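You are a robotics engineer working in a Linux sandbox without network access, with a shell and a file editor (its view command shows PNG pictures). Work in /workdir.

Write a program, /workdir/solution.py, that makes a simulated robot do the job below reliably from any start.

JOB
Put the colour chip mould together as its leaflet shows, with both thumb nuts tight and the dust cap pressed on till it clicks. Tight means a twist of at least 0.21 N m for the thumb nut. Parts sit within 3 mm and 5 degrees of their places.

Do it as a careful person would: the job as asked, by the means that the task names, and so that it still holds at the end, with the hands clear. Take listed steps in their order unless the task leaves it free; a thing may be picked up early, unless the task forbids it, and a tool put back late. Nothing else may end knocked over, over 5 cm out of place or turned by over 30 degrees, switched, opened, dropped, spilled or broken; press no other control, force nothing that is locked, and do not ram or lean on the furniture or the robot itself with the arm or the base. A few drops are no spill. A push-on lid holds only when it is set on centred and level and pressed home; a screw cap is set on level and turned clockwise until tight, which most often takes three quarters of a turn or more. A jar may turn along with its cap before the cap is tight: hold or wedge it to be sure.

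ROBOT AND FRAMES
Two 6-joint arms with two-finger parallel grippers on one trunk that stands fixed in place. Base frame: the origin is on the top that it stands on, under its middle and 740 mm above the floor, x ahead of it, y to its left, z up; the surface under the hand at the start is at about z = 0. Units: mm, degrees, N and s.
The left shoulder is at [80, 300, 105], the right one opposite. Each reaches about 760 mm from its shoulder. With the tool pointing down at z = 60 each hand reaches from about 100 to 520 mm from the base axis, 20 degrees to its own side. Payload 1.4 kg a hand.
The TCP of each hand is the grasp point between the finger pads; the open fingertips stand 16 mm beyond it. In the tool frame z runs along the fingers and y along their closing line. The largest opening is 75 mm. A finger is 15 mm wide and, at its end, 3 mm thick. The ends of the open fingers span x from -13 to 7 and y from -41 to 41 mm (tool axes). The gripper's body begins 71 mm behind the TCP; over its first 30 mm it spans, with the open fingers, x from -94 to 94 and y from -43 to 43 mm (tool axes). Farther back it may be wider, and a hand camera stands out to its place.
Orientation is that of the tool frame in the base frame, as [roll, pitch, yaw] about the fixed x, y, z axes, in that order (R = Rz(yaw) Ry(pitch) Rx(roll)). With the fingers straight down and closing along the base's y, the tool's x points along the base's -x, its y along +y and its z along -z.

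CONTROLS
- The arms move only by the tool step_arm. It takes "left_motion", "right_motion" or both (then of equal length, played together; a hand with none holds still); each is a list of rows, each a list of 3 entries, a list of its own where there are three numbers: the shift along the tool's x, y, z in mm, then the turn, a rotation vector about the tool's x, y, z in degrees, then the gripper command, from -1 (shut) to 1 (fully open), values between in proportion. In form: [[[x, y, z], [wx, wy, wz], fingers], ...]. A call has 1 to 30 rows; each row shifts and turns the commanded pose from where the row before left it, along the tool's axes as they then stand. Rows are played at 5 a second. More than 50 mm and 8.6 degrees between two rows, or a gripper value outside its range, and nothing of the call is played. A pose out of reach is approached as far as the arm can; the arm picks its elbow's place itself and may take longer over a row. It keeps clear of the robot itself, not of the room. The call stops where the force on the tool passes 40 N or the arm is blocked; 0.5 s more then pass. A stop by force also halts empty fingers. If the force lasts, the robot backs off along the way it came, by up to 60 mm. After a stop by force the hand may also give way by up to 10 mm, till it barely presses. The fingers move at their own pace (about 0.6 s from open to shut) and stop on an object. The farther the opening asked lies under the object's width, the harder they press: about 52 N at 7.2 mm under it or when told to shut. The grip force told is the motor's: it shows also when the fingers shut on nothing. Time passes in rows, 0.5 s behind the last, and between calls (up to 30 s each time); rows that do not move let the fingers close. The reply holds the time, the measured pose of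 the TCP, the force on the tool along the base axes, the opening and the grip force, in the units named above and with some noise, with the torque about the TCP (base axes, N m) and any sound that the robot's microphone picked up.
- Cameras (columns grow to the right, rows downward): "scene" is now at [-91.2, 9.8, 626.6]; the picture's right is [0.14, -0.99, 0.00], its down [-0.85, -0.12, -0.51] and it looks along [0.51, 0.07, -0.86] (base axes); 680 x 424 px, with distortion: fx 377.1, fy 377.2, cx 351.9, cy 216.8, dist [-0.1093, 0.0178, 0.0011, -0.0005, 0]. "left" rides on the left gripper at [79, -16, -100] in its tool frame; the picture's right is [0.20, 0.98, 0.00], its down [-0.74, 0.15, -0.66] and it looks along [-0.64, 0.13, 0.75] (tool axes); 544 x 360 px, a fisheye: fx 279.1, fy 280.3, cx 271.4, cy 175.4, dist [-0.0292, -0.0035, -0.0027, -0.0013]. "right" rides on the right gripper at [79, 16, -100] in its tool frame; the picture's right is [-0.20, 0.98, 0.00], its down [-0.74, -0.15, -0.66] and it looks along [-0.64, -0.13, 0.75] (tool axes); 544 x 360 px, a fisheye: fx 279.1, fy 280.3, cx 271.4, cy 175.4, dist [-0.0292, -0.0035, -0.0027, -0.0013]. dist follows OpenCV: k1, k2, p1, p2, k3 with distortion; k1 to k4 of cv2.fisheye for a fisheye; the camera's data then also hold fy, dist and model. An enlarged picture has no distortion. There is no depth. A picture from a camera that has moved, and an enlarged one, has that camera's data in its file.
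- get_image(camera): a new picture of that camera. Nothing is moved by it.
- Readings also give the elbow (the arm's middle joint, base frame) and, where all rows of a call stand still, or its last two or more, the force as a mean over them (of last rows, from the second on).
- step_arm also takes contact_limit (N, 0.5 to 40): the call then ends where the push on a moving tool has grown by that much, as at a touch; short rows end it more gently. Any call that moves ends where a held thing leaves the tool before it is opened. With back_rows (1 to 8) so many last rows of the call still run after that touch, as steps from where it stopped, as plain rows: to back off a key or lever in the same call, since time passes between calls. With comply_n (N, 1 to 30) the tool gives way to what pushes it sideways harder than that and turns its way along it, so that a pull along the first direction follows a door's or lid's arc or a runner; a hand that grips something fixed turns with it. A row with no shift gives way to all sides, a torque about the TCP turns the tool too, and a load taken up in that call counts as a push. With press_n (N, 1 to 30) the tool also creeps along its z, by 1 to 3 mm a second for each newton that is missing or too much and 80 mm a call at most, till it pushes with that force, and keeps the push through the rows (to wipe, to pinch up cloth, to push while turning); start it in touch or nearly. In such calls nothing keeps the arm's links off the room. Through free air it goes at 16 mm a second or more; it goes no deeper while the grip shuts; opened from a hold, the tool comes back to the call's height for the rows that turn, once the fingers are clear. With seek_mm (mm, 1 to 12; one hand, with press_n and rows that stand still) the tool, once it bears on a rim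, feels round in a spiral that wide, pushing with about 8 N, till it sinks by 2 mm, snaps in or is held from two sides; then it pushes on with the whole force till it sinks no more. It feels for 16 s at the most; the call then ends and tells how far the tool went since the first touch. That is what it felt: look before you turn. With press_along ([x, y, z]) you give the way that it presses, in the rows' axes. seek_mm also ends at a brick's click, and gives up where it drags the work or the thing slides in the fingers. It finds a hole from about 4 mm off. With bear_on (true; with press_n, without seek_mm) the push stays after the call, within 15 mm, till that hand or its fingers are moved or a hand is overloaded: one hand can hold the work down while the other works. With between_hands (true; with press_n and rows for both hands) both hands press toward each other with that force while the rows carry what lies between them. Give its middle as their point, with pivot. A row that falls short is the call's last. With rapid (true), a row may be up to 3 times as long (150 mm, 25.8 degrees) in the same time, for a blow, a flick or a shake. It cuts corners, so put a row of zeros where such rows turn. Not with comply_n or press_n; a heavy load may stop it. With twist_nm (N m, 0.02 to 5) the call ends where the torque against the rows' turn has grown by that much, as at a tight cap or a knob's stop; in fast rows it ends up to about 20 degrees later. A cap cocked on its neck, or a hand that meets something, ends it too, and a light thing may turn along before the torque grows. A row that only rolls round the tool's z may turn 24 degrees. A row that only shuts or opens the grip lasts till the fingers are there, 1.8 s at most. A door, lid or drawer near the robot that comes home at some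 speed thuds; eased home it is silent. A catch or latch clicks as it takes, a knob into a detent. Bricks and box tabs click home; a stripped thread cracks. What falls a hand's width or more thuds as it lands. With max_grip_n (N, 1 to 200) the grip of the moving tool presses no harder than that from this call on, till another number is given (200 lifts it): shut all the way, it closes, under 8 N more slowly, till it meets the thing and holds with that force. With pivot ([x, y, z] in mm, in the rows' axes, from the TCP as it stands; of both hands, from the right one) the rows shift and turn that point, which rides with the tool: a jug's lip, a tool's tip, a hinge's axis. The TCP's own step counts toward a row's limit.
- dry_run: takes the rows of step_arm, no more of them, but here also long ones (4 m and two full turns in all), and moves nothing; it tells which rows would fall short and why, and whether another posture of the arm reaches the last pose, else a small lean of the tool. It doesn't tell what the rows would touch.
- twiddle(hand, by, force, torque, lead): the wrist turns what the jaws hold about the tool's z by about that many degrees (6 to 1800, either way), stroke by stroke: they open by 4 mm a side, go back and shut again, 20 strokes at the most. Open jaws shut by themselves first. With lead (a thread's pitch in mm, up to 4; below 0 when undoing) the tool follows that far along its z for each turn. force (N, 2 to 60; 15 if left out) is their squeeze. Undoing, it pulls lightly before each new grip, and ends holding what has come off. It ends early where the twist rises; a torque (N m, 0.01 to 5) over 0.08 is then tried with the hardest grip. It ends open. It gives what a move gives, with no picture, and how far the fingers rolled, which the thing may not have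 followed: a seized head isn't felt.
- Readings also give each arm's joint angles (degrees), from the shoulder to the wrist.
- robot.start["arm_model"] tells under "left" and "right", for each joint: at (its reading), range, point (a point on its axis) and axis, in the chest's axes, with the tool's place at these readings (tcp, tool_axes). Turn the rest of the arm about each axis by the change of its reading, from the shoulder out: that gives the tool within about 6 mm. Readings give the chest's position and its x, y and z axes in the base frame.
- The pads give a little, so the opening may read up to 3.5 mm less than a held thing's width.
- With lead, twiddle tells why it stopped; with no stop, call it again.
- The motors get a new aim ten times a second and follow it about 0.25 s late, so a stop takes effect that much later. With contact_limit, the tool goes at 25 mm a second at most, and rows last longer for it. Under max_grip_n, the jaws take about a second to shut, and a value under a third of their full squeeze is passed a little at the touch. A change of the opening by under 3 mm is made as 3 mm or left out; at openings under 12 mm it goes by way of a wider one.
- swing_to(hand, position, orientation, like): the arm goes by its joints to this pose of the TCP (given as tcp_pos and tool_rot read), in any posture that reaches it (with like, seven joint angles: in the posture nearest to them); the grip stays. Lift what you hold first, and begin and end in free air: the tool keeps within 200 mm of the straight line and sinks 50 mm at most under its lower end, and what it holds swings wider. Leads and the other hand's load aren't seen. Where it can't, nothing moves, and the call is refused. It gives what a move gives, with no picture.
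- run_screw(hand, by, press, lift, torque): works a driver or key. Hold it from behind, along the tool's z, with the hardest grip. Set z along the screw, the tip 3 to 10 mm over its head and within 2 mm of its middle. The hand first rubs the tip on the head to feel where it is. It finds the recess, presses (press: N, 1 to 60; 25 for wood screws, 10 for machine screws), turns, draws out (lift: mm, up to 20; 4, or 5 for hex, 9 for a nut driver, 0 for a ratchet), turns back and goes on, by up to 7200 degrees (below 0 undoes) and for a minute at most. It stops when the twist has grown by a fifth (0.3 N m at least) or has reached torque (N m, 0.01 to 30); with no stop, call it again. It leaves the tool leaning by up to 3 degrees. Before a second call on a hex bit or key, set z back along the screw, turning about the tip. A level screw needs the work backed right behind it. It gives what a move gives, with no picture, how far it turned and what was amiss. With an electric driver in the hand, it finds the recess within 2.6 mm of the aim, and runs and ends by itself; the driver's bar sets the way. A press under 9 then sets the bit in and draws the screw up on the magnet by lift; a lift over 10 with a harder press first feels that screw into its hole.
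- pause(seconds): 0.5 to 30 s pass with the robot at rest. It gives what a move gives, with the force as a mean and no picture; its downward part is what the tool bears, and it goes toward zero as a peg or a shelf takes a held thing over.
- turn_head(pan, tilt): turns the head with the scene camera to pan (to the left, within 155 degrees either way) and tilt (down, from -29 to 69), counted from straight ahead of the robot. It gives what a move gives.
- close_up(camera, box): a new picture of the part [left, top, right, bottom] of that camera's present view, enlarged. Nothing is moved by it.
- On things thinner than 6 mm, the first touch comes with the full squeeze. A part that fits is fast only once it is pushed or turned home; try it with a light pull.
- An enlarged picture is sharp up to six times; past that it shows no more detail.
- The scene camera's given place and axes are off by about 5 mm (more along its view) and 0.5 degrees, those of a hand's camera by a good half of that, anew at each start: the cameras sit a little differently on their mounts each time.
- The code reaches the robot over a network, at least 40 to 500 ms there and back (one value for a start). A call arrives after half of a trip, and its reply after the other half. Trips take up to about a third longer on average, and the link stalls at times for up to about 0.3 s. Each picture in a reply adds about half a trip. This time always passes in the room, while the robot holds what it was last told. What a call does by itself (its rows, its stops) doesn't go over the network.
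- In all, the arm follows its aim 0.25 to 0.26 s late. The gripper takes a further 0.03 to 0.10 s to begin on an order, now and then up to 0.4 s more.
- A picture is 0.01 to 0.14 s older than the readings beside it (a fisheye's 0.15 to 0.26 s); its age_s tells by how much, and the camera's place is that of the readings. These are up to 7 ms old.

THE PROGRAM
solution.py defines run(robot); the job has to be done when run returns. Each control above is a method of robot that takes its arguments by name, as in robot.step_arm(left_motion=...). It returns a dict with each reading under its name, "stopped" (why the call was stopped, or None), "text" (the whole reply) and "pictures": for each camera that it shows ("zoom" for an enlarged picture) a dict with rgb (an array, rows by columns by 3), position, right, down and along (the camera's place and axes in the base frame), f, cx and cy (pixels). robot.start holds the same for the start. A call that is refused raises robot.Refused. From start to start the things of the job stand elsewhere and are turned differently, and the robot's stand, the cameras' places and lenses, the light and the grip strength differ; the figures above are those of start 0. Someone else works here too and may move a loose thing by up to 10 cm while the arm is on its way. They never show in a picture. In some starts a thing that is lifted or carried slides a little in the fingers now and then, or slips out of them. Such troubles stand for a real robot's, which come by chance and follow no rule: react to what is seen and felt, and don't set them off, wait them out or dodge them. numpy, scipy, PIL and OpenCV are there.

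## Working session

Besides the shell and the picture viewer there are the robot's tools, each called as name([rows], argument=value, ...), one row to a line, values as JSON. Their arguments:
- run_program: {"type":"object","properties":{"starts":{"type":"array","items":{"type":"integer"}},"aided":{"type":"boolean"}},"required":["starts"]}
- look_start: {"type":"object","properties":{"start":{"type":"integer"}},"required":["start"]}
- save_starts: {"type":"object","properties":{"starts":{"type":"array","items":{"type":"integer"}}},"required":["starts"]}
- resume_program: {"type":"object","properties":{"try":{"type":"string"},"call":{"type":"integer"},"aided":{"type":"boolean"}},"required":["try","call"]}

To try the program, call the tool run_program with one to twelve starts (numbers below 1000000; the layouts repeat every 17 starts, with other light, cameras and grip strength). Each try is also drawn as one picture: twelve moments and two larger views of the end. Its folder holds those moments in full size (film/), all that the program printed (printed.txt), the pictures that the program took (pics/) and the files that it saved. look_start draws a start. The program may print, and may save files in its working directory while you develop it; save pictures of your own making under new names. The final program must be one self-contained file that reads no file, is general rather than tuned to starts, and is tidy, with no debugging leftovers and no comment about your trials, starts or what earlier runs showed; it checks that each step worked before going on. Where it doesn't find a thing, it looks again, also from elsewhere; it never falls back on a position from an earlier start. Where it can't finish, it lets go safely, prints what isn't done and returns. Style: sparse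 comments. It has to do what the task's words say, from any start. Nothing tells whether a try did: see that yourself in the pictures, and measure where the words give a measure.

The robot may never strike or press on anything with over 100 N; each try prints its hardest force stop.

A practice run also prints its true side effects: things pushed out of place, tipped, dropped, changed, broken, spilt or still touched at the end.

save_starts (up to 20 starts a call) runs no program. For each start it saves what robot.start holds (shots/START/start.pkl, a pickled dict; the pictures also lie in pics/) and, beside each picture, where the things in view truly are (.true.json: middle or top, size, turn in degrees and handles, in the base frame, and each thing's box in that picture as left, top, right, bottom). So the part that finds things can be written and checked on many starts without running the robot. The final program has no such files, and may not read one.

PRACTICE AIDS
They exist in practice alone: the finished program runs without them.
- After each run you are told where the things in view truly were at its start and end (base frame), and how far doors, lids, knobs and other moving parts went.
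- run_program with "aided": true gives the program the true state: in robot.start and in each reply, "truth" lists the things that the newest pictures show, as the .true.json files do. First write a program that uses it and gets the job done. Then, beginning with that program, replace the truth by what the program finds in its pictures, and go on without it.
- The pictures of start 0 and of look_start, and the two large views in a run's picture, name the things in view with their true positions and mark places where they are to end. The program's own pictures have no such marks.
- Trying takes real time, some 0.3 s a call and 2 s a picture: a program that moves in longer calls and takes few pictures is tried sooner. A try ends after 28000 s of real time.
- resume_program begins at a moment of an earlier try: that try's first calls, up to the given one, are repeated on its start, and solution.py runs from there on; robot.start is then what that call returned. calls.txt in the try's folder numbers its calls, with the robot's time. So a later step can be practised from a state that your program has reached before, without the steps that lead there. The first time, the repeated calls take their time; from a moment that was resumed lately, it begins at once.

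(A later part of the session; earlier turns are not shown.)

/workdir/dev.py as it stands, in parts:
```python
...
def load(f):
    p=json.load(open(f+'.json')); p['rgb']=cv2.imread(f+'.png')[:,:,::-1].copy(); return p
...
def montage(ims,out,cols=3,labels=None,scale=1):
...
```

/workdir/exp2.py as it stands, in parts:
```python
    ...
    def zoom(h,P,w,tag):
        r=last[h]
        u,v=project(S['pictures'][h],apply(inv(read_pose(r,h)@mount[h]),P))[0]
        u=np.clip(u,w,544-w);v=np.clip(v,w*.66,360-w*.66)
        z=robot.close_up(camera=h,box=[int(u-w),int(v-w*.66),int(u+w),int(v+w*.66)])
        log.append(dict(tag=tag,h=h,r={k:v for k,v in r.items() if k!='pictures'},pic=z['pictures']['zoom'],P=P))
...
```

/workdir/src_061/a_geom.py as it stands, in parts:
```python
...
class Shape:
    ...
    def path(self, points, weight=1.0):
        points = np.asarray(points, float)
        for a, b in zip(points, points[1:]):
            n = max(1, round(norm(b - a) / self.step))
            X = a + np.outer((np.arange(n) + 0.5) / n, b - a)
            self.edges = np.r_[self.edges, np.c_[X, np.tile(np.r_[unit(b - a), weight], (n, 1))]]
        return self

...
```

run_program(starts=[263,264,265,266,267,268])

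```text
start 263: the program ran to its end; ended at 1826 s after 1050 calls; force stops 0; side effects: none; picture: runs/061_start263/film.png
truly, at the start (base frame, mm): mould bolster middle [245.0, 15.0, 42.0], turned -90.0 degrees; cavity insert middle [156.0, 50.0, 19.0], turned 97.0 degrees; guide pin middle [421.0, 206.0, 29.0], turned -80.0 degrees; core pin middle [436.0, 255.0, 23.0], turned -23.0 degrees; cavity insert middle [252.0, 332.0, 21.0], turned 67.0 degrees; guide pin middle [426.0, 327.0, 29.0], turned 81.0 degrees; core pin middle [427.0, 145.0, 23.0], turned -76.0 degrees; runner block middle [200.0, 221.0, 21.0], turned 156.0 degrees; top plate middle [390.0, -5.0, 23.0], turned -90.0 degrees; sprue bush middle [448.0, -255.0, 25.0], turned -75.0 degrees; locating ring middle [330.0, -258.0, 14.0], turned -167.0 degrees; dust cap middle [397.0, -249.0, 16.0], turned -90.0 degrees; thumb nut middle [184.0, -117.0, 17.0], turned 1.0 degrees; thumb nut middle [156.0, -3.0, 12.0], turned -29.0 degrees; orange t-shirt middle [353.0, 464.0, 32.0], its own corners (two of the hem, then the upper outer ends) [[393.0, 417.0, 2.0], [353.0, 481.0, 1.0], [372.0, 575.0, 7.0], [422.0, 495.0, 13.0]], the middle of its top edge [374.0, 584.0, 4.0], 19% lying open; folded orange t-shirt middle [281.0, -428.0, 31.0], turned -89.0 degrees
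truly, at the end (base frame, mm): mould bolster middle [245.0, 15.0, 42.0], turned -90.0 degrees; cavity insert middle [245.0, 43.0, 31.0], turned 90.0 degrees; guide pin middle [262.0, 73.0, 39.0], turned -147.0 degrees; core pin middle [235.0, 52.0, 43.0], turned -34.0 degrees; cavity insert middle [245.0, -13.0, 31.0], turned -90.0 degrees; guide pin middle [229.0, -42.0, 39.0], turned 22.0 degrees; core pin middle [256.0, -23.0, 42.0], turned -79.0 degrees; top plate middle [245.0, 16.0, 51.0], turned -90.0 degrees; locating ring middle [245.0, 15.0, 63.0], turned -136.0 degrees; dust cap middle [246.0, 15.0, 78.0], turned -42.0 degrees; thumb nut middle [246.0, 95.0, 67.0], turned 63.0 degrees; thumb nut middle [245.0, -65.0, 67.0], turned 114.0 degrees; folded orange t-shirt middle [281.0, -428.0, 31.0], turned -89.0 degrees; orange t-shirt middle [353.0, 464.0, 32.0], its own corners (two of the hem, then the upper outer ends) [[393.0, 417.0, 2.0], [353.0, 481.0, 1.0], [372.0, 575.0, 7.0], [422.0, 495.0, 13.0]], the middle of its top edge [374.0, 584.0, 4.0], 19% lying open; folded orange t-shirt middle [279.0, -436.0, 10.0], turned -91.0 degrees; air compressor power switch middle [615.0, 666.0, 43.0], turned to -0.0 degrees (shut 0.0, open 50.0)
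truly, parts that move: air compressor power switch turns from 0 (shut) to 50 (open) degrees: -0 at the start, -0 to -0 on the way, -0 at the end
The mould is together, its nuts are tight and the cap has clicked.

start 264: the program ran to its end; ended at 1669 s after 1007 calls; force stops 0; side effects: none; picture: runs/061_start264/film.png
truly, at the start (base frame, mm): mould bolster middle [245.0, -85.0, 42.0], turned -90.0 degrees; cavity insert middle [185.0, 115.0, 21.0], turned 137.0 degrees; guide pin middle [451.0, 115.0, 29.0], turned 145.0 degrees; core pin middle [445.0, 0.0, 23.0], turned 109.0 degrees; cavity insert middle [150.0, -26.0, 18.0], turned 108.0 degrees; guide pin middle [458.0, 73.0, 29.0], turned 30.0 degrees; core pin middle [423.0, 185.0, 23.0], turned 126.0 degrees; runner block middle [199.0, 261.0, 10.0], turned -35.0 degrees; top plate middle [390.0, -105.0, 23.0], turned -90.0 degrees; sprue bush middle [201.0, -363.0, 25.0], turned 179.0 degrees; locating ring middle [158.0, -165.0, 12.0], turned -88.0 degrees; dust cap middle [382.0, -380.0, 16.0], turned -8.0 degrees; thumb nut middle [179.0, -224.0, 17.0], turned 79.0 degrees; thumb nut middle [156.0, -316.0, 10.0], turned -63.0 degrees; orange t-shirt middle [353.0, 364.0, 32.0], its own corners (two of the hem, then the upper outer ends) [[393.0, 317.0, 2.0], [353.0, 381.0, 1.0], [372.0, 475.0, 7.0], [422.0, 395.0, 13.0]], the middle of its top edge [374.0, 484.0, 4.0], 19% lying open; blue kit board middle [315.0, -85.0, 12.0], turned -90.0 degrees
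truly, at the end (base frame, mm): mould bolster middle [245.0, -84.0, 42.0], turned -90.0 degrees; cavity insert middle [246.0, -56.0, 31.0], turned 90.0 degrees; guide pin middle [262.0, -26.0, 39.0], turned 93.0 degrees; core pin middle [256.0, -121.0, 42.0], turned 88.0 degrees; cavity insert middle [245.0, -112.0, 31.0], turned -90.0 degrees; guide pin middle [229.0, -142.0, 39.0], turned 3.0 degrees; core pin middle [234.0, -46.0, 43.0], turned 133.0 degrees; runner block middle [246.0, -84.0, 31.0], turned 90.0 degrees; top plate middle [246.0, -84.0, 51.0], turned -90.0 degrees; locating ring middle [247.0, -84.0, 63.0], turned -161.0 degrees; dust cap middle [247.0, -84.0, 79.0], turned 90.0 degrees; thumb nut middle [245.0, -164.0, 67.0], turned 166.0 degrees; thumb nut middle [245.0, -4.0, 67.0], turned 170.0 degrees; orange t-shirt middle [353.0, 364.0, 32.0], its own corners (two of the hem, then the upper outer ends) [[393.0, 317.0, 2.0], [353.0, 381.0, 1.0], [372.0, 475.0, 7.0], [422.0, 395.0, 13.0]], the middle of its top edge [374.0, 484.0, 4.0], 19% lying open; folded orange t-shirt middle [281.0, -528.0, 31.0], turned -89.0 degrees; folded orange t-shirt middle [279.0, -536.0, 10.0], turned -91.0 degrees
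The mould is together, its nuts are tight and the cap has clicked.

start 265: the program ran to its end; ended at 2200 s after 1153 calls; force stops 0; side effects: none; picture: runs/061_start265/film.png
truly, at the start (base frame, mm): mould bolster middle [244.0, 28.0, 42.0], turned -90.0 degrees; cavity insert middle [151.0, 335.0, 18.0], turned 133.0 degrees; guide pin middle [487.0, 268.0, 6.0], turned 95.0 degrees; core pin middle [168.0, -35.0, 23.0], turned 71.0 degrees; cavity insert middle [332.0, 288.0, 21.0], turned -166.0 degrees; guide pin middle [473.0, 300.0, 21.0], turned 126.0 degrees; core pin middle [187.0, -64.0, 23.0], turned 18.0 degrees; runner block middle [280.0, 257.0, 21.0], turned 16.0 degrees; top plate middle [389.0, 7.0, 23.0], turned -90.0 degrees; sprue bush middle [435.0, -119.0, 25.0], turned 166.0 degrees; locating ring middle [356.0, -234.0, 14.0], turned 8.0 degrees; dust cap middle [195.0, -217.0, 16.0], turned -108.0 degrees; thumb nut middle [446.0, -164.0, 17.0], turned -103.0 degrees; thumb nut middle [289.0, -241.0, 17.0], turned -34.0 degrees; orange t-shirt middle [353.0, 464.0, 32.0], its own corners (two of the hem, then the upper outer ends) [[393.0, 417.0, 2.0], [353.0, 481.0, 1.0], [372.0, 575.0, 7.0], [422.0, 495.0, 13.0]], the middle of its top edge [374.0, 584.0, 4.0], 19% lying open; folded orange t-shirt middle [281.0, -428.0, 31.0], turned -89.0 degrees
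truly, at the end (base frame, mm): mould bolster middle [244.0, 29.0, 42.0], turned -91.0 degrees; cavity insert middle [244.0, 1.0, 31.0], turned -91.0 degrees; guide pin middle [228.0, -30.0, 39.0], turned 11.0 degrees; core pin middle [234.0, 66.0, 43.0], turned 135.0 degrees; cavity insert middle [244.0, 57.0, 31.0], turned 89.0 degrees; guide pin middle [260.0, 86.0, 39.0], turned 42.0 degrees; core pin middle [255.0, -9.0, 42.0], turned -8.0 degrees; runner block middle [244.0, 29.0, 31.0], turned -91.0 degrees; top plate middle [244.0, 28.0, 51.0], turned -90.0 degrees; locating ring middle [243.0, 27.0, 63.0], turned 94.0 degrees; dust cap middle [243.0, 27.0, 78.0], turned -136.0 degrees; thumb nut middle [245.0, 109.0, 67.0], turned -28.0 degrees; thumb nut middle [243.0, -51.0, 67.0], turned -40.0 degrees; folded orange t-shirt middle [281.0, -428.0, 31.0], turned -89.0 degrees; orange t-shirt middle [354.0, 464.0, 32.0], its own corners (two of the hem, then the upper outer ends) [[393.0, 417.0, 2.0], [353.0, 481.0, 1.0], [372.0, 575.0, 7.0], [422.0, 494.0, 13.0]], the middle of its top edge [375.0, 583.0, 3.0], 19% lying open; folded orange t-shirt middle [279.0, -436.0, 10.0], turned -91.0 degrees
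truly, parts that move: air compressor power switch turns from 0 (shut) to 50 (open) degrees: -0 at the start, -0 to -0 on the way, -0 at the end
The mould is together, its nuts are tight and the cap has clicked.

start 266: the program ran to its end; ended at 1333 s after 849 calls; force stops 0; side effects: none; picture: runs/061_start266/film.png
truly, at the start (base frame, mm): mould bolster middle [245.0, 15.0, 42.0], turned -90.0 degrees; cavity insert middle [43.0, 123.0, 13.0], turned 25.0 degrees; guide pin middle [464.0, 116.0, 29.0], turned 71.0 degrees; core pin middle [435.0, 157.0, 23.0], turned -172.0 degrees; cavity insert middle [236.0, 214.0, 21.0], turned -97.0 degrees; guide pin middle [456.0, 314.0, 29.0], turned 176.0 degrees; core pin middle [427.0, 299.0, 23.0], turned -14.0 degrees; runner block middle [332.0, 280.0, 21.0], turned 38.0 degrees; top plate middle [390.0, -5.0, 23.0], turned -90.0 degrees; sprue bush middle [442.0, -152.0, 25.0], turned 33.0 degrees; locating ring middle [213.0, -241.0, 14.0], turned 117.0 degrees; dust cap middle [338.0, -259.0, 16.0], turned 20.0 degrees; thumb nut middle [179.0, -141.0, 17.0], turned 37.0 degrees; thumb nut middle [447.0, -228.0, 17.0], turned -92.0 degrees; orange t-shirt middle [353.0, 464.0, 32.0], its own corners (two of the hem, then the upper outer ends) [[393.0, 417.0, 2.0], [353.0, 481.0, 1.0], [372.0, 575.0, 7.0], [422.0, 495.0, 13.0]], the middle of its top edge [374.0, 584.0, 4.0], 19% lying open; folded orange t-shirt middle [281.0, -428.0, 31.0], turned -89.0 degrees
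truly, at the end (base frame, mm): mould bolster middle [245.0, 16.0, 42.0], turned -90.0 degrees; cavity insert middle [245.0, 43.0, 31.0], turned 90.0 degrees; guide pin middle [228.0, -42.0, 39.0], turned 45.0 degrees; core pin middle [234.0, 52.0, 43.0], turned -168.0 degrees; cavity insert middle [245.0, -13.0, 31.0], turned -90.0 degrees; guide pin middle [261.0, 74.0, 39.0], turned 87.0 degrees; core pin middle [256.0, -22.0, 42.0], turned -65.0 degrees; runner block middle [245.0, 15.0, 31.0], turned -90.0 degrees; top plate middle [245.0, 16.0, 51.0], turned -90.0 degrees; locating ring middle [244.0, 16.0, 63.0], turned 102.0 degrees; dust cap middle [244.0, 16.0, 78.0], turned 115.0 degrees; thumb nut middle [245.0, 96.0, 67.0], turned 87.0 degrees; thumb nut middle [244.0, -64.0, 67.0], turned -139.0 degrees; orange t-shirt middle [353.0, 464.0, 32.0], its own corners (two of the hem, then the upper outer ends) [[393.0, 417.0, 2.0], [353.0, 481.0, 1.0], [372.0, 575.0, 7.0], [422.0, 495.0, 13.0]], the middle of its top edge [374.0, 584.0, 4.0], 19% lying open; folded orange t-shirt middle [281.0, -428.0, 31.0], turned -89.0 degrees; folded orange t-shirt middle [279.0, -436.0, 10.0], turned -91.0 degrees
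The mould is together, its nuts are tight and the cap has clicked.

start 267: the program ran to its end; ended at 1781 s after 1055 calls; force stops 0; side effects: none; picture: runs/061_start267/film.png
truly, at the start (base frame, mm): mould bolster middle [245.0, 15.0, 42.0], turned -90.0 degrees; cavity insert middle [190.0, 209.0, 21.0], turned 89.0 degrees; guide pin middle [427.0, 290.0, 29.0], turned 134.0 degrees; core pin middle [480.0, 254.0, 5.0], turned 90.0 degrees; cavity insert middle [158.0, 318.0, 19.0], turned 171.0 degrees; guide pin middle [473.0, 307.0, 21.0], turned -180.0 degrees; core pin middle [449.0, 51.0, 23.0], turned 0.0 degrees; runner block middle [264.0, 282.0, 21.0], turned 27.0 degrees; top plate middle [390.0, -5.0, 23.0], turned -90.0 degrees; sprue bush middle [167.0, -193.0, 25.0], turned 7.0 degrees; locating ring middle [437.0, -226.0, 14.0], turned -5.0 degrees; dust cap middle [380.0, -216.0, 16.0], turned -173.0 degrees; thumb nut middle [173.0, -112.0, 17.0], turned -58.0 degrees; thumb nut middle [275.0, -263.0, 17.0], turned -54.0 degrees; orange t-shirt middle [353.0, 464.0, 32.0], its own corners (two of the hem, then the upper outer ends) [[393.0, 417.0, 2.0], [353.0, 481.0, 1.0], [372.0, 575.0, 7.0], [422.0, 495.0, 13.0]], the middle of its top edge [374.0, 584.0, 4.0], 19% lying open; folded orange t-shirt middle [281.0, -428.0, 31.0], turned -89.0 degrees
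truly, at the end (base frame, mm): mould bolster middle [245.0, 15.0, 42.0], turned -90.0 degrees; cavity insert middle [245.0, 44.0, 31.0], turned 89.0 degrees; guide pin middle [228.0, -42.0, 39.0], turned 78.0 degrees; core pin middle [255.0, -21.0, 42.0], turned 76.0 degrees; cavity insert middle [244.0, -13.0, 31.0], turned -91.0 degrees; guide pin middle [261.0, 73.0, 39.0], turned 91.0 degrees; core pin middle [234.0, 53.0, 42.0], turned 19.0 degrees; runner block middle [245.0, 16.0, 31.0], turned 89.0 degrees; top plate middle [245.0, 15.0, 51.0], turned -91.0 degrees; locating ring middle [245.0, 15.0, 63.0], turned 97.0 degrees; dust cap middle [245.0, 15.0, 78.0], turned -135.0 degrees; thumb nut middle [245.0, 95.0, 67.0], turned -15.0 degrees; thumb nut middle [244.0, -65.0, 67.0], turned 8.0 degrees; orange t-shirt middle [353.0, 464.0, 32.0], its own corners (two of the hem, then the upper outer ends) [[393.0, 417.0, 2.0], [353.0, 481.0, 1.0], [372.0, 575.0, 7.0], [422.0, 495.0, 13.0]], the middle of its top edge [374.0, 584.0, 4.0], 19% lying open; folded orange t-shirt middle [281.0, -428.0, 31.0], turned -89.0 degrees; folded orange t-shirt middle [279.0, -436.0, 10.0], turned -91.0 degrees
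The mould is together, its nuts are tight and the cap has clicked.

start 268: the program ran to its end; ended at 1516 s after 893 calls; force stops 0; side effects: none; picture: runs/061_start268/film.png
truly, at the start (base frame, mm): mould bolster middle [243.0, 25.0, 42.0], turned -91.0 degrees; cavity insert middle [306.0, 316.0, 21.0], turned 1.0 degrees; guide pin middle [442.0, 43.0, 29.0], turned 30.0 degrees; core pin middle [483.0, 276.0, 5.0], turned -100.0 degrees; cavity insert middle [203.0, 213.0, 21.0], turned 45.0 degrees; guide pin middle [449.0, 189.0, 29.0], turned -145.0 degrees; core pin middle [436.0, -48.0, 23.0], turned -143.0 degrees; runner block middle [148.0, 73.0, 17.0], turned -90.0 degrees; top plate middle [387.0, 2.0, 23.0], turned -91.0 degrees; sprue bush middle [190.0, -168.0, 25.0], turned -99.0 degrees; locating ring middle [155.0, -243.0, 13.0], turned -12.0 degrees; dust cap middle [288.0, -249.0, 16.0], turned 90.0 degrees; thumb nut middle [277.0, -197.0, 17.0], turned -102.0 degrees; thumb nut middle [445.0, -137.0, 17.0], turned -18.0 degrees; orange t-shirt middle [353.0, 464.0, 32.0], its own corners (two of the hem, then the upper outer ends) [[393.0, 417.0, 2.0], [353.0, 481.0, 1.0], [372.0, 575.0, 7.0], [422.0, 495.0, 13.0]], the middle of its top edge [374.0, 584.0, 4.0], 19% lying open; folded orange t-shirt middle [281.0, -428.0, 31.0], turned -89.0 degrees
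truly, at the end (base frame, mm): mould bolster middle [243.0, 26.0, 42.0], turned -92.0 degrees; cavity insert middle [242.0, -3.0, 31.0], turned -92.0 degrees; guide pin middle [225.0, -32.0, 39.0], turned -3.0 degrees; core pin middle [232.0, 63.0, 43.0], turned 52.0 degrees; cavity insert middle [243.0, 54.0, 31.0], turned 88.0 degrees; guide pin middle [260.0, 83.0, 39.0], turned 131.0 degrees; core pin middle [253.0, -12.0, 42.0], turned -154.0 degrees; top plate middle [243.0, 26.0, 51.0], turned -92.0 degrees; locating ring middle [243.0, 26.0, 63.0], turned -58.0 degrees; dust cap middle [243.0, 25.0, 78.0], turned 170.0 degrees; thumb nut middle [241.0, -54.0, 67.0], turned -136.0 degrees; thumb nut middle [245.0, 106.0, 67.0], turned 41.0 degrees; orange t-shirt middle [353.0, 464.0, 32.0], its own corners (two of the hem, then the upper outer ends) [[393.0, 417.0, 2.0], [353.0, 481.0, 1.0], [372.0, 575.0, 7.0], [422.0, 495.0, 13.0]], the middle of its top edge [374.0, 584.0, 4.0], 19% lying open; folded orange t-shirt middle [281.0, -428.0, 31.0], turned -89.0 degrees; folded orange t-shirt middle [279.0, -436.0, 10.0], turned -91.0 degrees; air compressor power switch middle [615.0, 666.0, 43.0], turned to -0.0 degrees (shut 0.0, open 50.0)
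truly, parts that move: air compressor power switch turns from 0 (shut) to 50 (open) degrees: -0 at the start, -0 to -0 on the way, -0 at the end
The mould is together, its nuts are tight and the cap has clicked.
```

```bash
cd /workdir; cmp solution.py sol_061.py && echo same
```

```text
same
```

run_program(starts=[269,270,271,272,273,274,275])

```text
start 269: the program ran to its end; ended at 1652 s after 980 calls; force stops 0; side effects: none; picture: runs/062_start269/film.png
truly, at the start (base frame, mm): mould bolster middle [245.0, 15.0, 42.0], turned -90.0 degrees; cavity insert middle [327.0, 312.0, 21.0], turned -179.0 degrees; guide pin middle [426.0, 128.0, 29.0], turned 27.0 degrees; core pin middle [461.0, 320.0, 23.0], turned 162.0 degrees; cavity insert middle [189.0, 328.0, 21.0], turned -129.0 degrees; guide pin middle [440.0, 287.0, 29.0], turned -55.0 degrees; core pin middle [479.0, 118.0, 5.0], turned -123.0 degrees; runner block middle [152.0, 107.0, 18.0], turned -120.0 degrees; top plate middle [390.0, -5.0, 23.0], turned -90.0 degrees; sprue bush middle [459.0, -267.0, 25.0], turned 70.0 degrees; locating ring middle [450.0, -198.0, 14.0], turned 14.0 degrees; dust cap middle [338.0, -249.0, 16.0], turned -114.0 degrees; thumb nut middle [168.0, -243.0, 17.0], turned -60.0 degrees; thumb nut middle [257.0, -176.0, 17.0], turned -173.0 degrees; orange t-shirt middle [353.0, 464.0, 32.0], its own corners (two of the hem, then the upper outer ends) [[393.0, 417.0, 2.0], [353.0, 481.0, 1.0], [372.0, 575.0, 7.0], [422.0, 495.0, 13.0]], the middle of its top edge [374.0, 584.0, 4.0], 19% lying open; folded orange t-shirt middle [281.0, -428.0, 31.0], turned -89.0 degrees
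truly, at the end (base frame, mm): mould bolster middle [245.0, 15.0, 42.0], turned -90.0 degrees; cavity insert middle [245.0, 44.0, 31.0], turned 90.0 degrees; guide pin middle [228.0, -43.0, 39.0], turned 14.0 degrees; core pin middle [233.0, 53.0, 42.0], turned 133.0 degrees; cavity insert middle [245.0, -13.0, 31.0], turned -90.0 degrees; guide pin middle [261.0, 73.0, 39.0], turned -148.0 degrees; core pin middle [256.0, -22.0, 42.0], turned 156.0 degrees; top plate middle [245.0, 15.0, 51.0], turned -90.0 degrees; locating ring middle [244.0, 15.0, 63.0], turned 53.0 degrees; dust cap middle [244.0, 15.0, 78.0], turned -64.0 degrees; thumb nut middle [245.0, 95.0, 67.0], turned 119.0 degrees; thumb nut middle [245.0, -65.0, 67.0], turned -174.0 degrees; orange t-shirt middle [353.0, 464.0, 32.0], its own corners (two of the hem, then the upper outer ends) [[393.0, 417.0, 2.0], [353.0, 481.0, 1.0], [372.0, 575.0, 7.0], [422.0, 495.0, 13.0]], the middle of its top edge [374.0, 584.0, 4.0], 19% lying open; folded orange t-shirt middle [281.0, -428.0, 31.0], turned -89.0 degrees; folded orange t-shirt middle [279.0, -436.0, 10.0], turned -91.0 degrees; air compressor power switch middle [615.0, 666.0, 43.0], turned to -0.0 degrees (shut 0.0, open 50.0)
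truly, parts that move: air compressor power switch turns from 0 (shut) to 50 (open) degrees: -0 at the start, -0 to -0 on the way, -0 at the end
The mould is together, its nuts are tight and the cap has clicked.

start 270: the program ran to its end; ended at 1783 s after 988 calls; force stops 0; side effects: none; picture: runs/062_start270/film.png
truly, at the start (base frame, mm): mould bolster middle [245.0, -85.0, 42.0], turned -90.0 degrees; cavity insert middle [300.0, 57.0, 21.0], turned -28.0 degrees; guide pin middle [472.0, 83.0, 21.0], turned 136.0 degrees; core pin middle [453.0, 208.0, 23.0], turned 51.0 degrees; cavity insert middle [145.0, 195.0, 17.0], turned -152.0 degrees; guide pin middle [440.0, 92.0, 29.0], turned 65.0 degrees; core pin middle [444.0, 172.0, 23.0], turned 141.0 degrees; runner block middle [141.0, -61.0, 10.0], turned 2.0 degrees; top plate middle [390.0, -105.0, 23.0], turned -90.0 degrees; sprue bush middle [453.0, -344.0, 25.0], turned -29.0 degrees; locating ring middle [399.0, -360.0, 14.0], turned 81.0 degrees; dust cap middle [157.0, -284.0, 13.0], turned 138.0 degrees; thumb nut middle [447.0, -71.0, 17.0], turned 112.0 degrees; thumb nut middle [294.0, -344.0, 17.0], turned 123.0 degrees; orange t-shirt middle [353.0, 364.0, 32.0], its own corners (two of the hem, then the upper outer ends) [[393.0, 317.0, 2.0], [353.0, 381.0, 1.0], [372.0, 475.0, 7.0], [422.0, 395.0, 13.0]], the middle of its top edge [374.0, 484.0, 4.0], 19% lying open; blue kit board middle [315.0, -85.0, 12.0], turned -90.0 degrees
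truly, at the end (base frame, mm): mould bolster middle [245.0, -84.0, 42.0], turned -90.0 degrees; cavity insert middle [244.0, -112.0, 31.0], turned -90.0 degrees; guide pin middle [228.0, -142.0, 39.0], turned 95.0 degrees; core pin middle [255.0, -121.0, 42.0], turned 16.0 degrees; cavity insert middle [245.0, -56.0, 31.0], turned 90.0 degrees; guide pin middle [261.0, -26.0, 39.0], turned 14.0 degrees; core pin middle [234.0, -47.0, 43.0], turned 149.0 degrees; top plate middle [244.0, -83.0, 51.0], turned -90.0 degrees; locating ring middle [244.0, -82.0, 63.0], turned 136.0 degrees; dust cap middle [245.0, -83.0, 78.0], turned 174.0 degrees; thumb nut middle [245.0, -4.0, 67.0], turned 176.0 degrees; thumb nut middle [244.0, -164.0, 67.0], turned 90.0 degrees; orange t-shirt middle [353.0, 364.0, 32.0], its own corners (two of the hem, then the upper outer ends) [[393.0, 317.0, 2.0], [353.0, 381.0, 1.0], [372.0, 475.0, 7.0], [422.0, 395.0, 13.0]], the middle of its top edge [374.0, 484.0, 4.0], 19% lying open; folded orange t-shirt middle [281.0, -528.0, 31.0], turned -89.0 degrees; folded orange t-shirt middle [279.0, -536.0, 10.0], turned -91.0 degrees; air compressor power switch middle [615.0, 566.0, 43.0], turned to -0.0 degrees (shut 0.0, open 50.0)
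truly, parts that move: air compressor power switch turns from 0 (shut) to 50 (open) degrees: -0 at the start, -0 to -0 on the way, -0 at the end
The mould is together, its nuts are tight and the cap has clicked.

start 271: the program ran to its end; ended at 1542 s after 948 calls; force stops 0; side effects: none; picture: runs/062_start271/film.png
truly, at the start (base frame, mm): mould bolster middle [242.0, -67.0, 42.0], turned -91.0 degrees; cavity insert middle [146.0, 31.0, 18.0], turned 105.0 degrees; guide pin middle [428.0, 143.0, 29.0], turned -46.0 degrees; core pin middle [456.0, -115.0, 23.0], turned -71.0 degrees; cavity insert middle [289.0, 137.0, 21.0], turned 48.0 degrees; guide pin middle [454.0, 178.0, 29.0], turned -92.0 degrees; core pin middle [476.0, -80.0, 5.0], turned 90.0 degrees; runner block middle [224.0, 122.0, 21.0], turned 32.0 degrees; top plate middle [386.0, -90.0, 23.0], turned -91.0 degrees; sprue bush middle [440.0, 8.0, 25.0], turned -103.0 degrees; locating ring middle [328.0, -330.0, 14.0], turned -43.0 degrees; dust cap middle [455.0, -286.0, 16.0], turned 72.0 degrees; thumb nut middle [167.0, -106.0, 17.0], turned 88.0 degrees; thumb nut middle [260.0, -287.0, 17.0], turned -156.0 degrees; orange t-shirt middle [353.0, 364.0, 32.0], its own corners (two of the hem, then the upper outer ends) [[393.0, 317.0, 2.0], [353.0, 381.0, 1.0], [372.0, 475.0, 7.0], [422.0, 395.0, 13.0]], the middle of its top edge [374.0, 484.0, 4.0], 19% lying open; blue kit board middle [312.0, -69.0, 12.0], turned -91.0 degrees
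truly, at the end (base frame, mm): mould bolster middle [241.0, -67.0, 42.0], turned -91.0 degrees; guide pin middle [224.0, -125.0, 39.0], turned -93.0 degrees; core pin middle [251.0, -105.0, 42.0], turned -81.0 degrees; cavity insert middle [241.0, -38.0, 31.0], turned 89.0 degrees; guide pin middle [259.0, -10.0, 39.0], turned -149.0 degrees; core pin middle [231.0, -30.0, 43.0], turned 121.0 degrees; top plate middle [241.0, -68.0, 51.0], turned -91.0 degrees; sprue bush middle [242.0, -68.0, 61.0], turned -86.0 degrees; locating ring middle [241.0, -67.0, 63.0], turned 27.0 degrees; dust cap middle [242.0, -68.0, 78.0], turned -175.0 degrees; thumb nut middle [243.0, 13.0, 67.0], turned 61.0 degrees; thumb nut middle [239.0, -147.0, 67.0], turned 103.0 degrees; folded orange t-shirt middle [281.0, -528.0, 31.0], turned -89.0 degrees; orange t-shirt middle [353.0, 364.0, 32.0], its own corners (two of the hem, then the upper outer ends) [[393.0, 317.0, 2.0], [353.0, 381.0, 1.0], [372.0, 475.0, 7.0], [422.0, 395.0, 13.0]], the middle of its top edge [374.0, 484.0, 4.0], 19% lying open; folded orange t-shirt middle [279.0, -536.0, 10.0], turned -91.0 degrees; air compressor power switch middle [615.0, 566.0, 43.0], turned to -0.0 degrees (shut 0.0, open 50.0)
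truly, parts that move: air compressor power switch turns from 0 (shut) to 50 (open) degrees: -0 at the start, -0 to -0 on the way, -0 at the end
The mould is together, its nuts are tight and the cap has clicked.

start 272: the program ran to its end; ended at 1425 s after 870 calls; force stops 0; side effects: none; picture: runs/062_start272/film.png
truly, at the start (base frame, mm): mould bolster middle [245.0, -35.0, 42.0], turned -90.0 degrees; cavity insert middle [107.0, 60.0, 13.0], turned 86.0 degrees; guide pin middle [427.0, 242.0, 29.0], turned -52.0 degrees; core pin middle [426.0, 187.0, 23.0], turned 95.0 degrees; cavity insert middle [265.0, 238.0, 21.0], turned 6.0 degrees; guide pin middle [461.0, -15.0, 29.0], turned -37.0 degrees; core pin middle [480.0, 49.0, 9.0], turned 95.0 degrees; runner block middle [115.0, -38.0, 13.0], turned -75.0 degrees; top plate middle [390.0, -55.0, 23.0], turned -90.0 degrees; sprue bush middle [453.0, -351.0, 25.0], turned -113.0 degrees; locating ring middle [363.0, -252.0, 14.0], turned 6.0 degrees; dust cap middle [452.0, -127.0, 16.0], turned -146.0 degrees; thumb nut middle [157.0, -121.0, 13.0], turned 79.0 degrees; thumb nut middle [177.0, -187.0, 17.0], turned 115.0 degrees; orange t-shirt middle [353.0, 414.0, 32.0], its own corners (two of the hem, then the upper outer ends) [[393.0, 367.0, 2.0], [353.0, 431.0, 1.0], [372.0, 525.0, 7.0], [422.0, 445.0, 13.0]], the middle of its top edge [374.0, 534.0, 4.0], 19% lying open; folded orange t-shirt middle [281.0, -478.0, 31.0], turned -89.0 degrees
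truly, at the end (base frame, mm): mould bolster middle [245.0, -35.0, 42.0], turned -90.0 degrees; cavity insert middle [246.0, -6.0, 31.0], turned 90.0 degrees; guide pin middle [262.0, 23.0, 39.0], turned -137.0 degrees; core pin middle [234.0, 3.0, 43.0], turned 88.0 degrees; cavity insert middle [245.0, -62.0, 31.0], turned -90.0 degrees; guide pin middle [229.0, -93.0, 39.0], turned -27.0 degrees; core pin middle [256.0, -71.0, 42.0], turned 164.0 degrees; top plate middle [246.0, -35.0, 51.0], turned -90.0 degrees; locating ring middle [245.0, -36.0, 63.0], turned 35.0 degrees; dust cap middle [246.0, -35.0, 78.0], turned -117.0 degrees; thumb nut middle [246.0, 45.0, 67.0], turned -67.0 degrees; thumb nut middle [245.0, -115.0, 67.0], turned -45.0 degrees; orange t-shirt middle [353.0, 414.0, 32.0], its own corners (two of the hem, then the upper outer ends) [[393.0, 367.0, 2.0], [353.0, 431.0, 1.0], [372.0, 525.0, 7.0], [422.0, 445.0, 13.0]], the middle of its top edge [374.0, 534.0, 4.0], 19% lying open; folded orange t-shirt middle [281.0, -478.0, 31.0], turned -89.0 degrees; folded orange t-shirt middle [279.0, -486.0, 10.0], turned -91.0 degrees; air compressor power switch middle [615.0, 616.0, 43.0], turned to -0.0 degrees (shut 0.0, open 50.0)
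truly, parts that move: air compressor power switch turns from 0 (shut) to 50 (open) degrees: -0 at the start, -0 to -0 on the way, -0 at the end
The mould is together, its nuts are tight and the cap has clicked.

start 273: the program ran to its end; ended at 1608 s after 986 calls; force stops 0; side effects: none; picture: runs/062_start273/film.png
truly, at the start (base frame, mm): mould bolster middle [245.0, -35.0, 42.0], turned -90.0 degrees; cavity insert middle [107.0, 52.0, 13.0], turned 94.0 degrees; guide pin middle [413.0, 312.0, 7.0], turned 1.0 degrees; core pin middle [446.0, 185.0, 23.0], turned 66.0 degrees; cavity insert middle [322.0, 119.0, 21.0], turned 153.0 degrees; guide pin middle [456.0, 151.0, 29.0], turned 101.0 degrees; core pin middle [483.0, 234.0, 5.0], turned 90.0 degrees; runner block middle [189.0, 270.0, 21.0], turned -165.0 degrees; top plate middle [390.0, -55.0, 23.0], turned -90.0 degrees; sprue bush middle [444.0, 112.0, 25.0], turned -137.0 degrees; locating ring middle [171.0, -207.0, 14.0], turned 16.0 degrees; dust cap middle [166.0, -146.0, 16.0], turned 124.0 degrees; thumb nut middle [247.0, -267.0, 17.0], turned 45.0 degrees; thumb nut middle [338.0, -249.0, 17.0], turned -87.0 degrees; orange t-shirt middle [353.0, 414.0, 32.0], its own corners (two of the hem, then the upper outer ends) [[393.0, 367.0, 2.0], [353.0, 431.0, 1.0], [372.0, 525.0, 7.0], [422.0, 445.0, 13.0]], the middle of its top edge [374.0, 534.0, 4.0], 18% lying open; folded orange t-shirt middle [281.0, -478.0, 31.0], turned -89.0 degrees
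truly, at the end (base frame, mm): mould bolster middle [245.0, -35.0, 42.0], turned -90.0 degrees; cavity insert middle [245.0, -63.0, 31.0], turned -90.0 degrees; guide pin middle [229.0, -93.0, 39.0], turned -61.0 degrees; core pin middle [234.0, 2.0, 43.0], turned 46.0 degrees; cavity insert middle [245.0, -7.0, 31.0], turned 90.0 degrees; guide pin middle [262.0, 23.0, 39.0], turned 43.0 degrees; core pin middle [256.0, -73.0, 42.0], turned -170.0 degrees; top plate middle [246.0, -36.0, 51.0], turned -90.0 degrees; sprue bush middle [247.0, -36.0, 61.0], turned -172.0 degrees; locating ring middle [247.0, -36.0, 63.0], turned -33.0 degrees; dust cap middle [247.0, -36.0, 78.0], turned 164.0 degrees; thumb nut middle [246.0, 45.0, 67.0], turned 175.0 degrees; thumb nut middle [245.0, -115.0, 67.0], turned -136.0 degrees; orange t-shirt middle [353.0, 414.0, 32.0], its own corners (two of the hem, then the upper outer ends) [[393.0, 367.0, 2.0], [353.0, 431.0, 1.0], [372.0, 525.0, 7.0], [422.0, 445.0, 13.0]], the middle of its top edge [374.0, 534.0, 4.0], 18% lying open; folded orange t-shirt middle [281.0, -478.0, 31.0], turned -89.0 degrees; folded orange t-shirt middle [279.0, -486.0, 10.0], turned -91.0 degrees
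The mould is together, its nuts are tight and the cap has clicked.

start 274: the program ran to its end; ended at 1422 s after 970 calls; force stops 0; side effects: none; picture: runs/062_start274/film.png
truly, at the start (base frame, mm): mould bolster middle [245.0, 115.0, 42.0], turned -90.0 degrees; cavity insert middle [87.0, 110.0, 13.0], turned 114.0 degrees; guide pin middle [452.0, 297.0, 29.0], turned -168.0 degrees; core pin middle [472.0, 335.0, 15.0], turned -9.0 degrees; guide pin middle [431.0, 390.0, 29.0], turned -164.0 degrees; core pin middle [444.0, 161.0, 23.0], turned 126.0 degrees; runner block middle [273.0, 337.0, 21.0], turned -54.0 degrees; top plate middle [390.0, 95.0, 23.0], turned -90.0 degrees; sprue bush middle [175.0, -83.0, 25.0], turned 0.0 degrees; locating ring middle [330.0, -89.0, 14.0], turned -10.0 degrees; dust cap middle [301.0, -162.0, 16.0], turned 113.0 degrees; thumb nut middle [156.0, 27.0, 10.0], turned 110.0 degrees; thumb nut middle [474.0, -150.0, 12.0], turned -78.0 degrees; folded orange t-shirt middle [281.0, -328.0, 31.0], turned -89.0 degrees; folded orange t-shirt middle [279.0, -336.0, 10.0], turned -91.0 degrees; blue kit board middle [315.0, 115.0, 12.0], turned -90.0 degrees
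truly, at the end (base frame, mm): mould bolster middle [245.0, 115.0, 42.0], turned -90.0 degrees; guide pin middle [261.0, 173.0, 39.0], turned 103.0 degrees; core pin middle [234.0, 153.0, 43.0], turned -59.0 degrees; guide pin middle [229.0, 58.0, 39.0], turned 133.0 degrees; core pin middle [256.0, 78.0, 42.0], turned 130.0 degrees; runner block middle [245.0, 115.0, 31.0], turned -90.0 degrees; top plate middle [245.0, 116.0, 51.0], turned -90.0 degrees; locating ring middle [245.0, 115.0, 63.0], turned 3.0 degrees; dust cap middle [245.0, 115.0, 78.0], turned 138.0 degrees; thumb nut middle [245.0, 35.0, 67.0], turned 19.0 degrees; thumb nut middle [245.0, 195.0, 67.0], turned -40.0 degrees; folded orange t-shirt middle [281.0, -328.0, 31.0], turned -89.0 degrees; folded orange t-shirt middle [279.0, -336.0, 10.0], turned -91.0 degrees; orange t-shirt middle [353.0, 564.0, 32.0], its own corners (two of the hem, then the upper outer ends) [[393.0, 517.0, 2.0], [353.0, 581.0, 1.0], [372.0, 675.0, 7.0], [422.0, 594.0, 13.0]], the middle of its top edge [374.0, 684.0, 4.0], 19% lying open
The mould is together, its nuts are tight and the cap has clicked.

start 275: the program ran to its end; ended at 4959 s after 3525 calls; force stops 0; side effects: none; picture: runs/062_start275/film.png
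truly, at the start (base frame, mm): mould bolster middle [146.0, 131.0, 40.0], turned -87.0 degrees; cavity insert middle [256.0, 157.0, 21.0], turned 105.0 degrees; guide pin middle [447.0, 168.0, 29.0], turned 105.0 degrees; core pin middle [448.0, 246.0, 23.0], turned -121.0 degrees; cavity insert middle [154.0, 288.0, 19.0], turned -31.0 degrees; guide pin middle [451.0, 139.0, 29.0], turned -62.0 degrees; core pin middle [486.0, -138.0, 12.0], turned -46.0 degrees; runner block middle [335.0, 312.0, 21.0], turned -177.0 degrees; top plate middle [390.0, -5.0, 23.0], turned -90.0 degrees; sprue bush middle [384.0, -264.0, 25.0], turned -136.0 degrees; locating ring middle [321.0, -260.0, 14.0], turned -174.0 degrees; dust cap middle [157.0, -280.0, 13.0], turned 10.0 degrees; thumb nut middle [461.0, -230.0, 17.0], turned 57.0 degrees; thumb nut middle [231.0, -268.0, 17.0], turned -32.0 degrees; orange t-shirt middle [353.0, 464.0, 32.0], its own corners (two of the hem, then the upper outer ends) [[393.0, 417.0, 2.0], [353.0, 481.0, 1.0], [372.0, 575.0, 7.0], [422.0, 495.0, 13.0]], the middle of its top edge [374.0, 584.0, 4.0], 19% lying open; folded orange t-shirt middle [281.0, -428.0, 31.0], turned -89.0 degrees
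truly, at the end (base frame, mm): mould bolster middle [131.0, 129.0, 38.0], turned -90.0 degrees; cavity insert middle [132.0, 158.0, 27.0], turned 90.0 degrees; guide pin middle [115.0, 71.0, 33.0], turned 48.0 degrees; core pin middle [141.0, 92.0, 40.0], turned -124.0 degrees; cavity insert middle [132.0, 101.0, 27.0], turned -90.0 degrees; guide pin middle [147.0, 187.0, 37.0], turned -140.0 degrees; core pin middle [119.0, 167.0, 37.0], turned 11.0 degrees; runner block middle [132.0, 130.0, 27.0], turned -90.0 degrees; top plate middle [267.0, 15.0, 15.0], turned -94.0 degrees; sprue bush middle [386.0, -265.0, 25.0], turned -136.0 degrees; locating ring middle [323.0, -261.0, 14.0], turned -174.0 degrees; dust cap middle [154.0, -280.0, 12.0], turned 13.0 degrees; thumb nut middle [463.0, -231.0, 17.0], turned 57.0 degrees; thumb nut middle [233.0, -269.0, 17.0], turned -32.0 degrees; folded orange t-shirt middle [281.0, -428.0, 31.0], turned -89.0 degrees; orange t-shirt middle [353.0, 464.0, 32.0], its own corners (two of the hem, then the upper outer ends) [[393.0, 417.0, 2.0], [353.0, 481.0, 1.0], [372.0, 575.0, 7.0], [422.0, 495.0, 13.0]], the middle of its top edge [374.0, 584.0, 4.0], 19% lying open
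Not done: setting in the top plate and all after it (the top plate does not go in)
The hands are not parked: the left arm was stopped: stopped in row 12 (left hand): the held thing left the tool; the commanded pose is now the measured one
```

```bash
cd /workdir; ls runs/062_start275 runs/062_start275/film; ls runs/062_start275/pics | wc -l; cat runs/062_start275/printed.txt; grep -n "stopped\|STOP" runs/062_start275/calls.txt | head; sed -n 1,5p runs/062_start275/calls.txt; ls runs/062_start275/pics | head -5
```

```text
runs/062_start275:
calls.txt
film
film.png
pics
printed.txt
solution.py

runs/062_start275/film:
00_0s.png
01_101s.png
02_267s.png
03_516s.png
04_892s.png
05_1228s.png
06_1858s.png
07_2538s.png
08_3121s.png
09_3642s.png
10_4333s.png
11_4959s.png
766
Not done: setting in the top plate and all after it (the top plate does not go in)
The hands are not parked: the left arm was stopped: stopped in row 12 (left hand): the held thing left the tool; the commanded pose is now the measured one
1 0.1 s dry_run
2 1.7 s step_arm
3 5.5 s step_arm
4 7.0 s step_arm
5 7.1 s dry_run
000_left.json
000_left.png
000_right.json
000_right.png
000_scene.json
```

View /workdir/runs/062_start275/film.png

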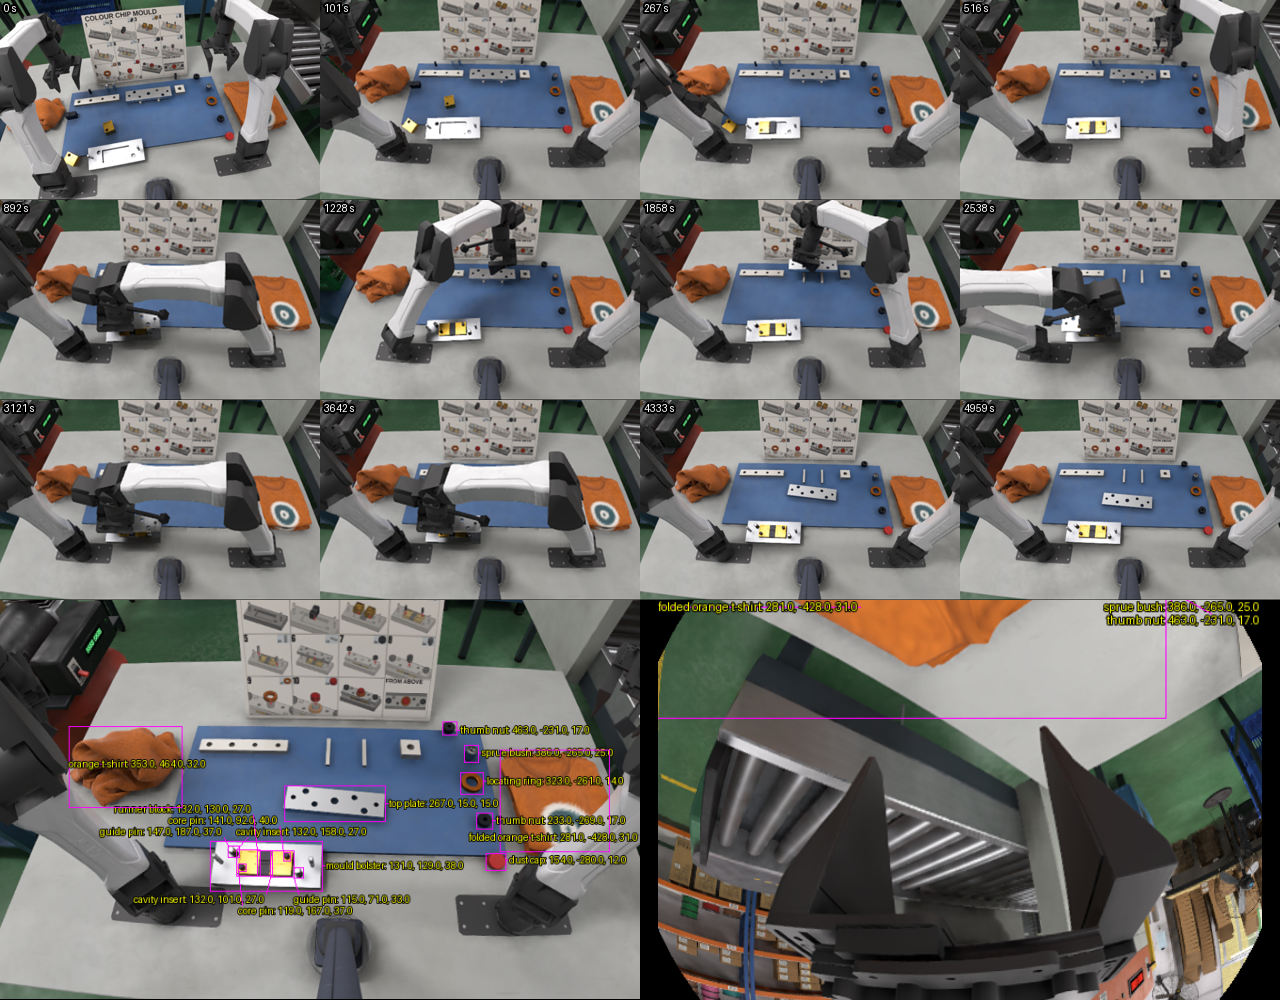

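```bash
cd /workdir; python3 - <<'E'
from dev import *
d='runs/062_start275/'
calls=[l.split() for l in open(d+'calls.txt')]
t=[float(c[1]) for c in calls if c[3]=='close_up']
fs=sorted(glob.glob(d+'pics/*zoom.json'),key=lambda f:int(re.findall(r'/(\d+)_',f)[-1]))
print(len(t),len(fs))
rows=[]
for f,tt in zip(fs,t):
    p=json.load(open(f))
    if 930<tt<1500 and p['position'][2]<400: rows.append((f,tt,p['position']))
print(len(rows))
for f,tt,p in rows: print(os.path.basename(f)[:3],tt,np.round(p),end=' | ')
E
```

```text
375 375
34
698 937.6 [169.  40. 181.] | 710 954.5 [169.  36. 182.] | 720 970.2 [168.  41. 182.] | 750 1008.5 [377. -94. 164.] | 757 1015.4 [377. -94. 132.] | 765 1023.5 [381. -98. 151.] | 768 1028.0 [168.  37. 196.] | 773 1032.9 [169.  40. 181.] | 785 1049.7 [168.  39. 180.] | 798 1068.3 [168.  41. 180.] | 813 1090.7 [169.  39. 178.] | 827 1109.3 [167.  38. 175.] | 843 1133.3 [169.  38. 177.] | 856 1152.0 [168.  34. 175.] | 871 1171.5 [168.  40. 176.] | 907 1227.9 [381.  88. 168.] | 913 1233.5 [374.  84. 146.] | 918 1239.1 [373.  83. 163.] | 921 1243.8 [149. 215. 206.] | 924 1246.7 [151. 217. 188.] | 938 1266.3 [153. 219. 190.] | 951 1284.8 [150. 214. 190.] | 964 1302.4 [152. 215. 191.] | 977 1320.9 [152. 214. 193.] | 991 1340.4 [148. 213. 193.] | 100 1359.8 [149. 215. 193.] | 102 1379.3 [151. 208. 194.] | 105 1432.6 [383. -90. 178.] | 106 1438.5 [378. -95. 132.] | 107 1446.6 [ 381. -100.  151.] | 107 1451.0 [166.  34. 201.] | 107 1455.9 [167.  40. 180.] | 109 1473.6 [166.  38. 180.] | 110 1490.3 [165.  40. 181.] | 
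```

```bash
cd /workdir; python3 - <<'E'
from dev import *
d='runs/062_start275/pics/'
ns=[768,773,785,813,871,921,924,951]
montage([cv2.resize(cv2.imread(d+'%03d_zoom.png'%n)[:,:,::-1],(420,420)) for n in ns],'v/a.png',4,ns)
E
sed -n 765,800p runs/062_start275/calls.txt | tr '\n' ';'
```

```text
765 1093.7 s step_arm;766 1094.6 s step_arm;767 1095.6 s step_arm;768 1096.5 s step_arm;769 1097.5 s step_arm;770 1098.5 s step_arm;771 1099.8 s step_arm;772 1104.0 s step_arm;773 1105.4 s step_arm;774 1107.3 s step_arm;775 1108.3 s step_arm;776 1109.2 s step_arm;777 1109.3 s close_up;778 1112.2 s step_arm;779 1113.4 s step_arm;780 1114.7 s step_arm;781 1115.9 s step_arm;782 1116.8 s step_arm;783 1118.0 s step_arm;784 1119.2 s step_arm;785 1120.1 s step_arm;786 1121.5 s step_arm;787 1125.7 s step_arm;788 1126.8 s step_arm;789 1129.0 s step_arm;790 1131.3 s step_arm;791 1132.3 s step_arm;792 1133.3 s step_arm;793 1133.3 s close_up;794 1136.3 s step_arm;795 1137.3 s step_arm;796 1138.3 s step_arm;797 1139.2 s step_arm;798 1140.2 s step_arm;799 1141.6 s step_arm;800 1142.5 s step_arm;
```

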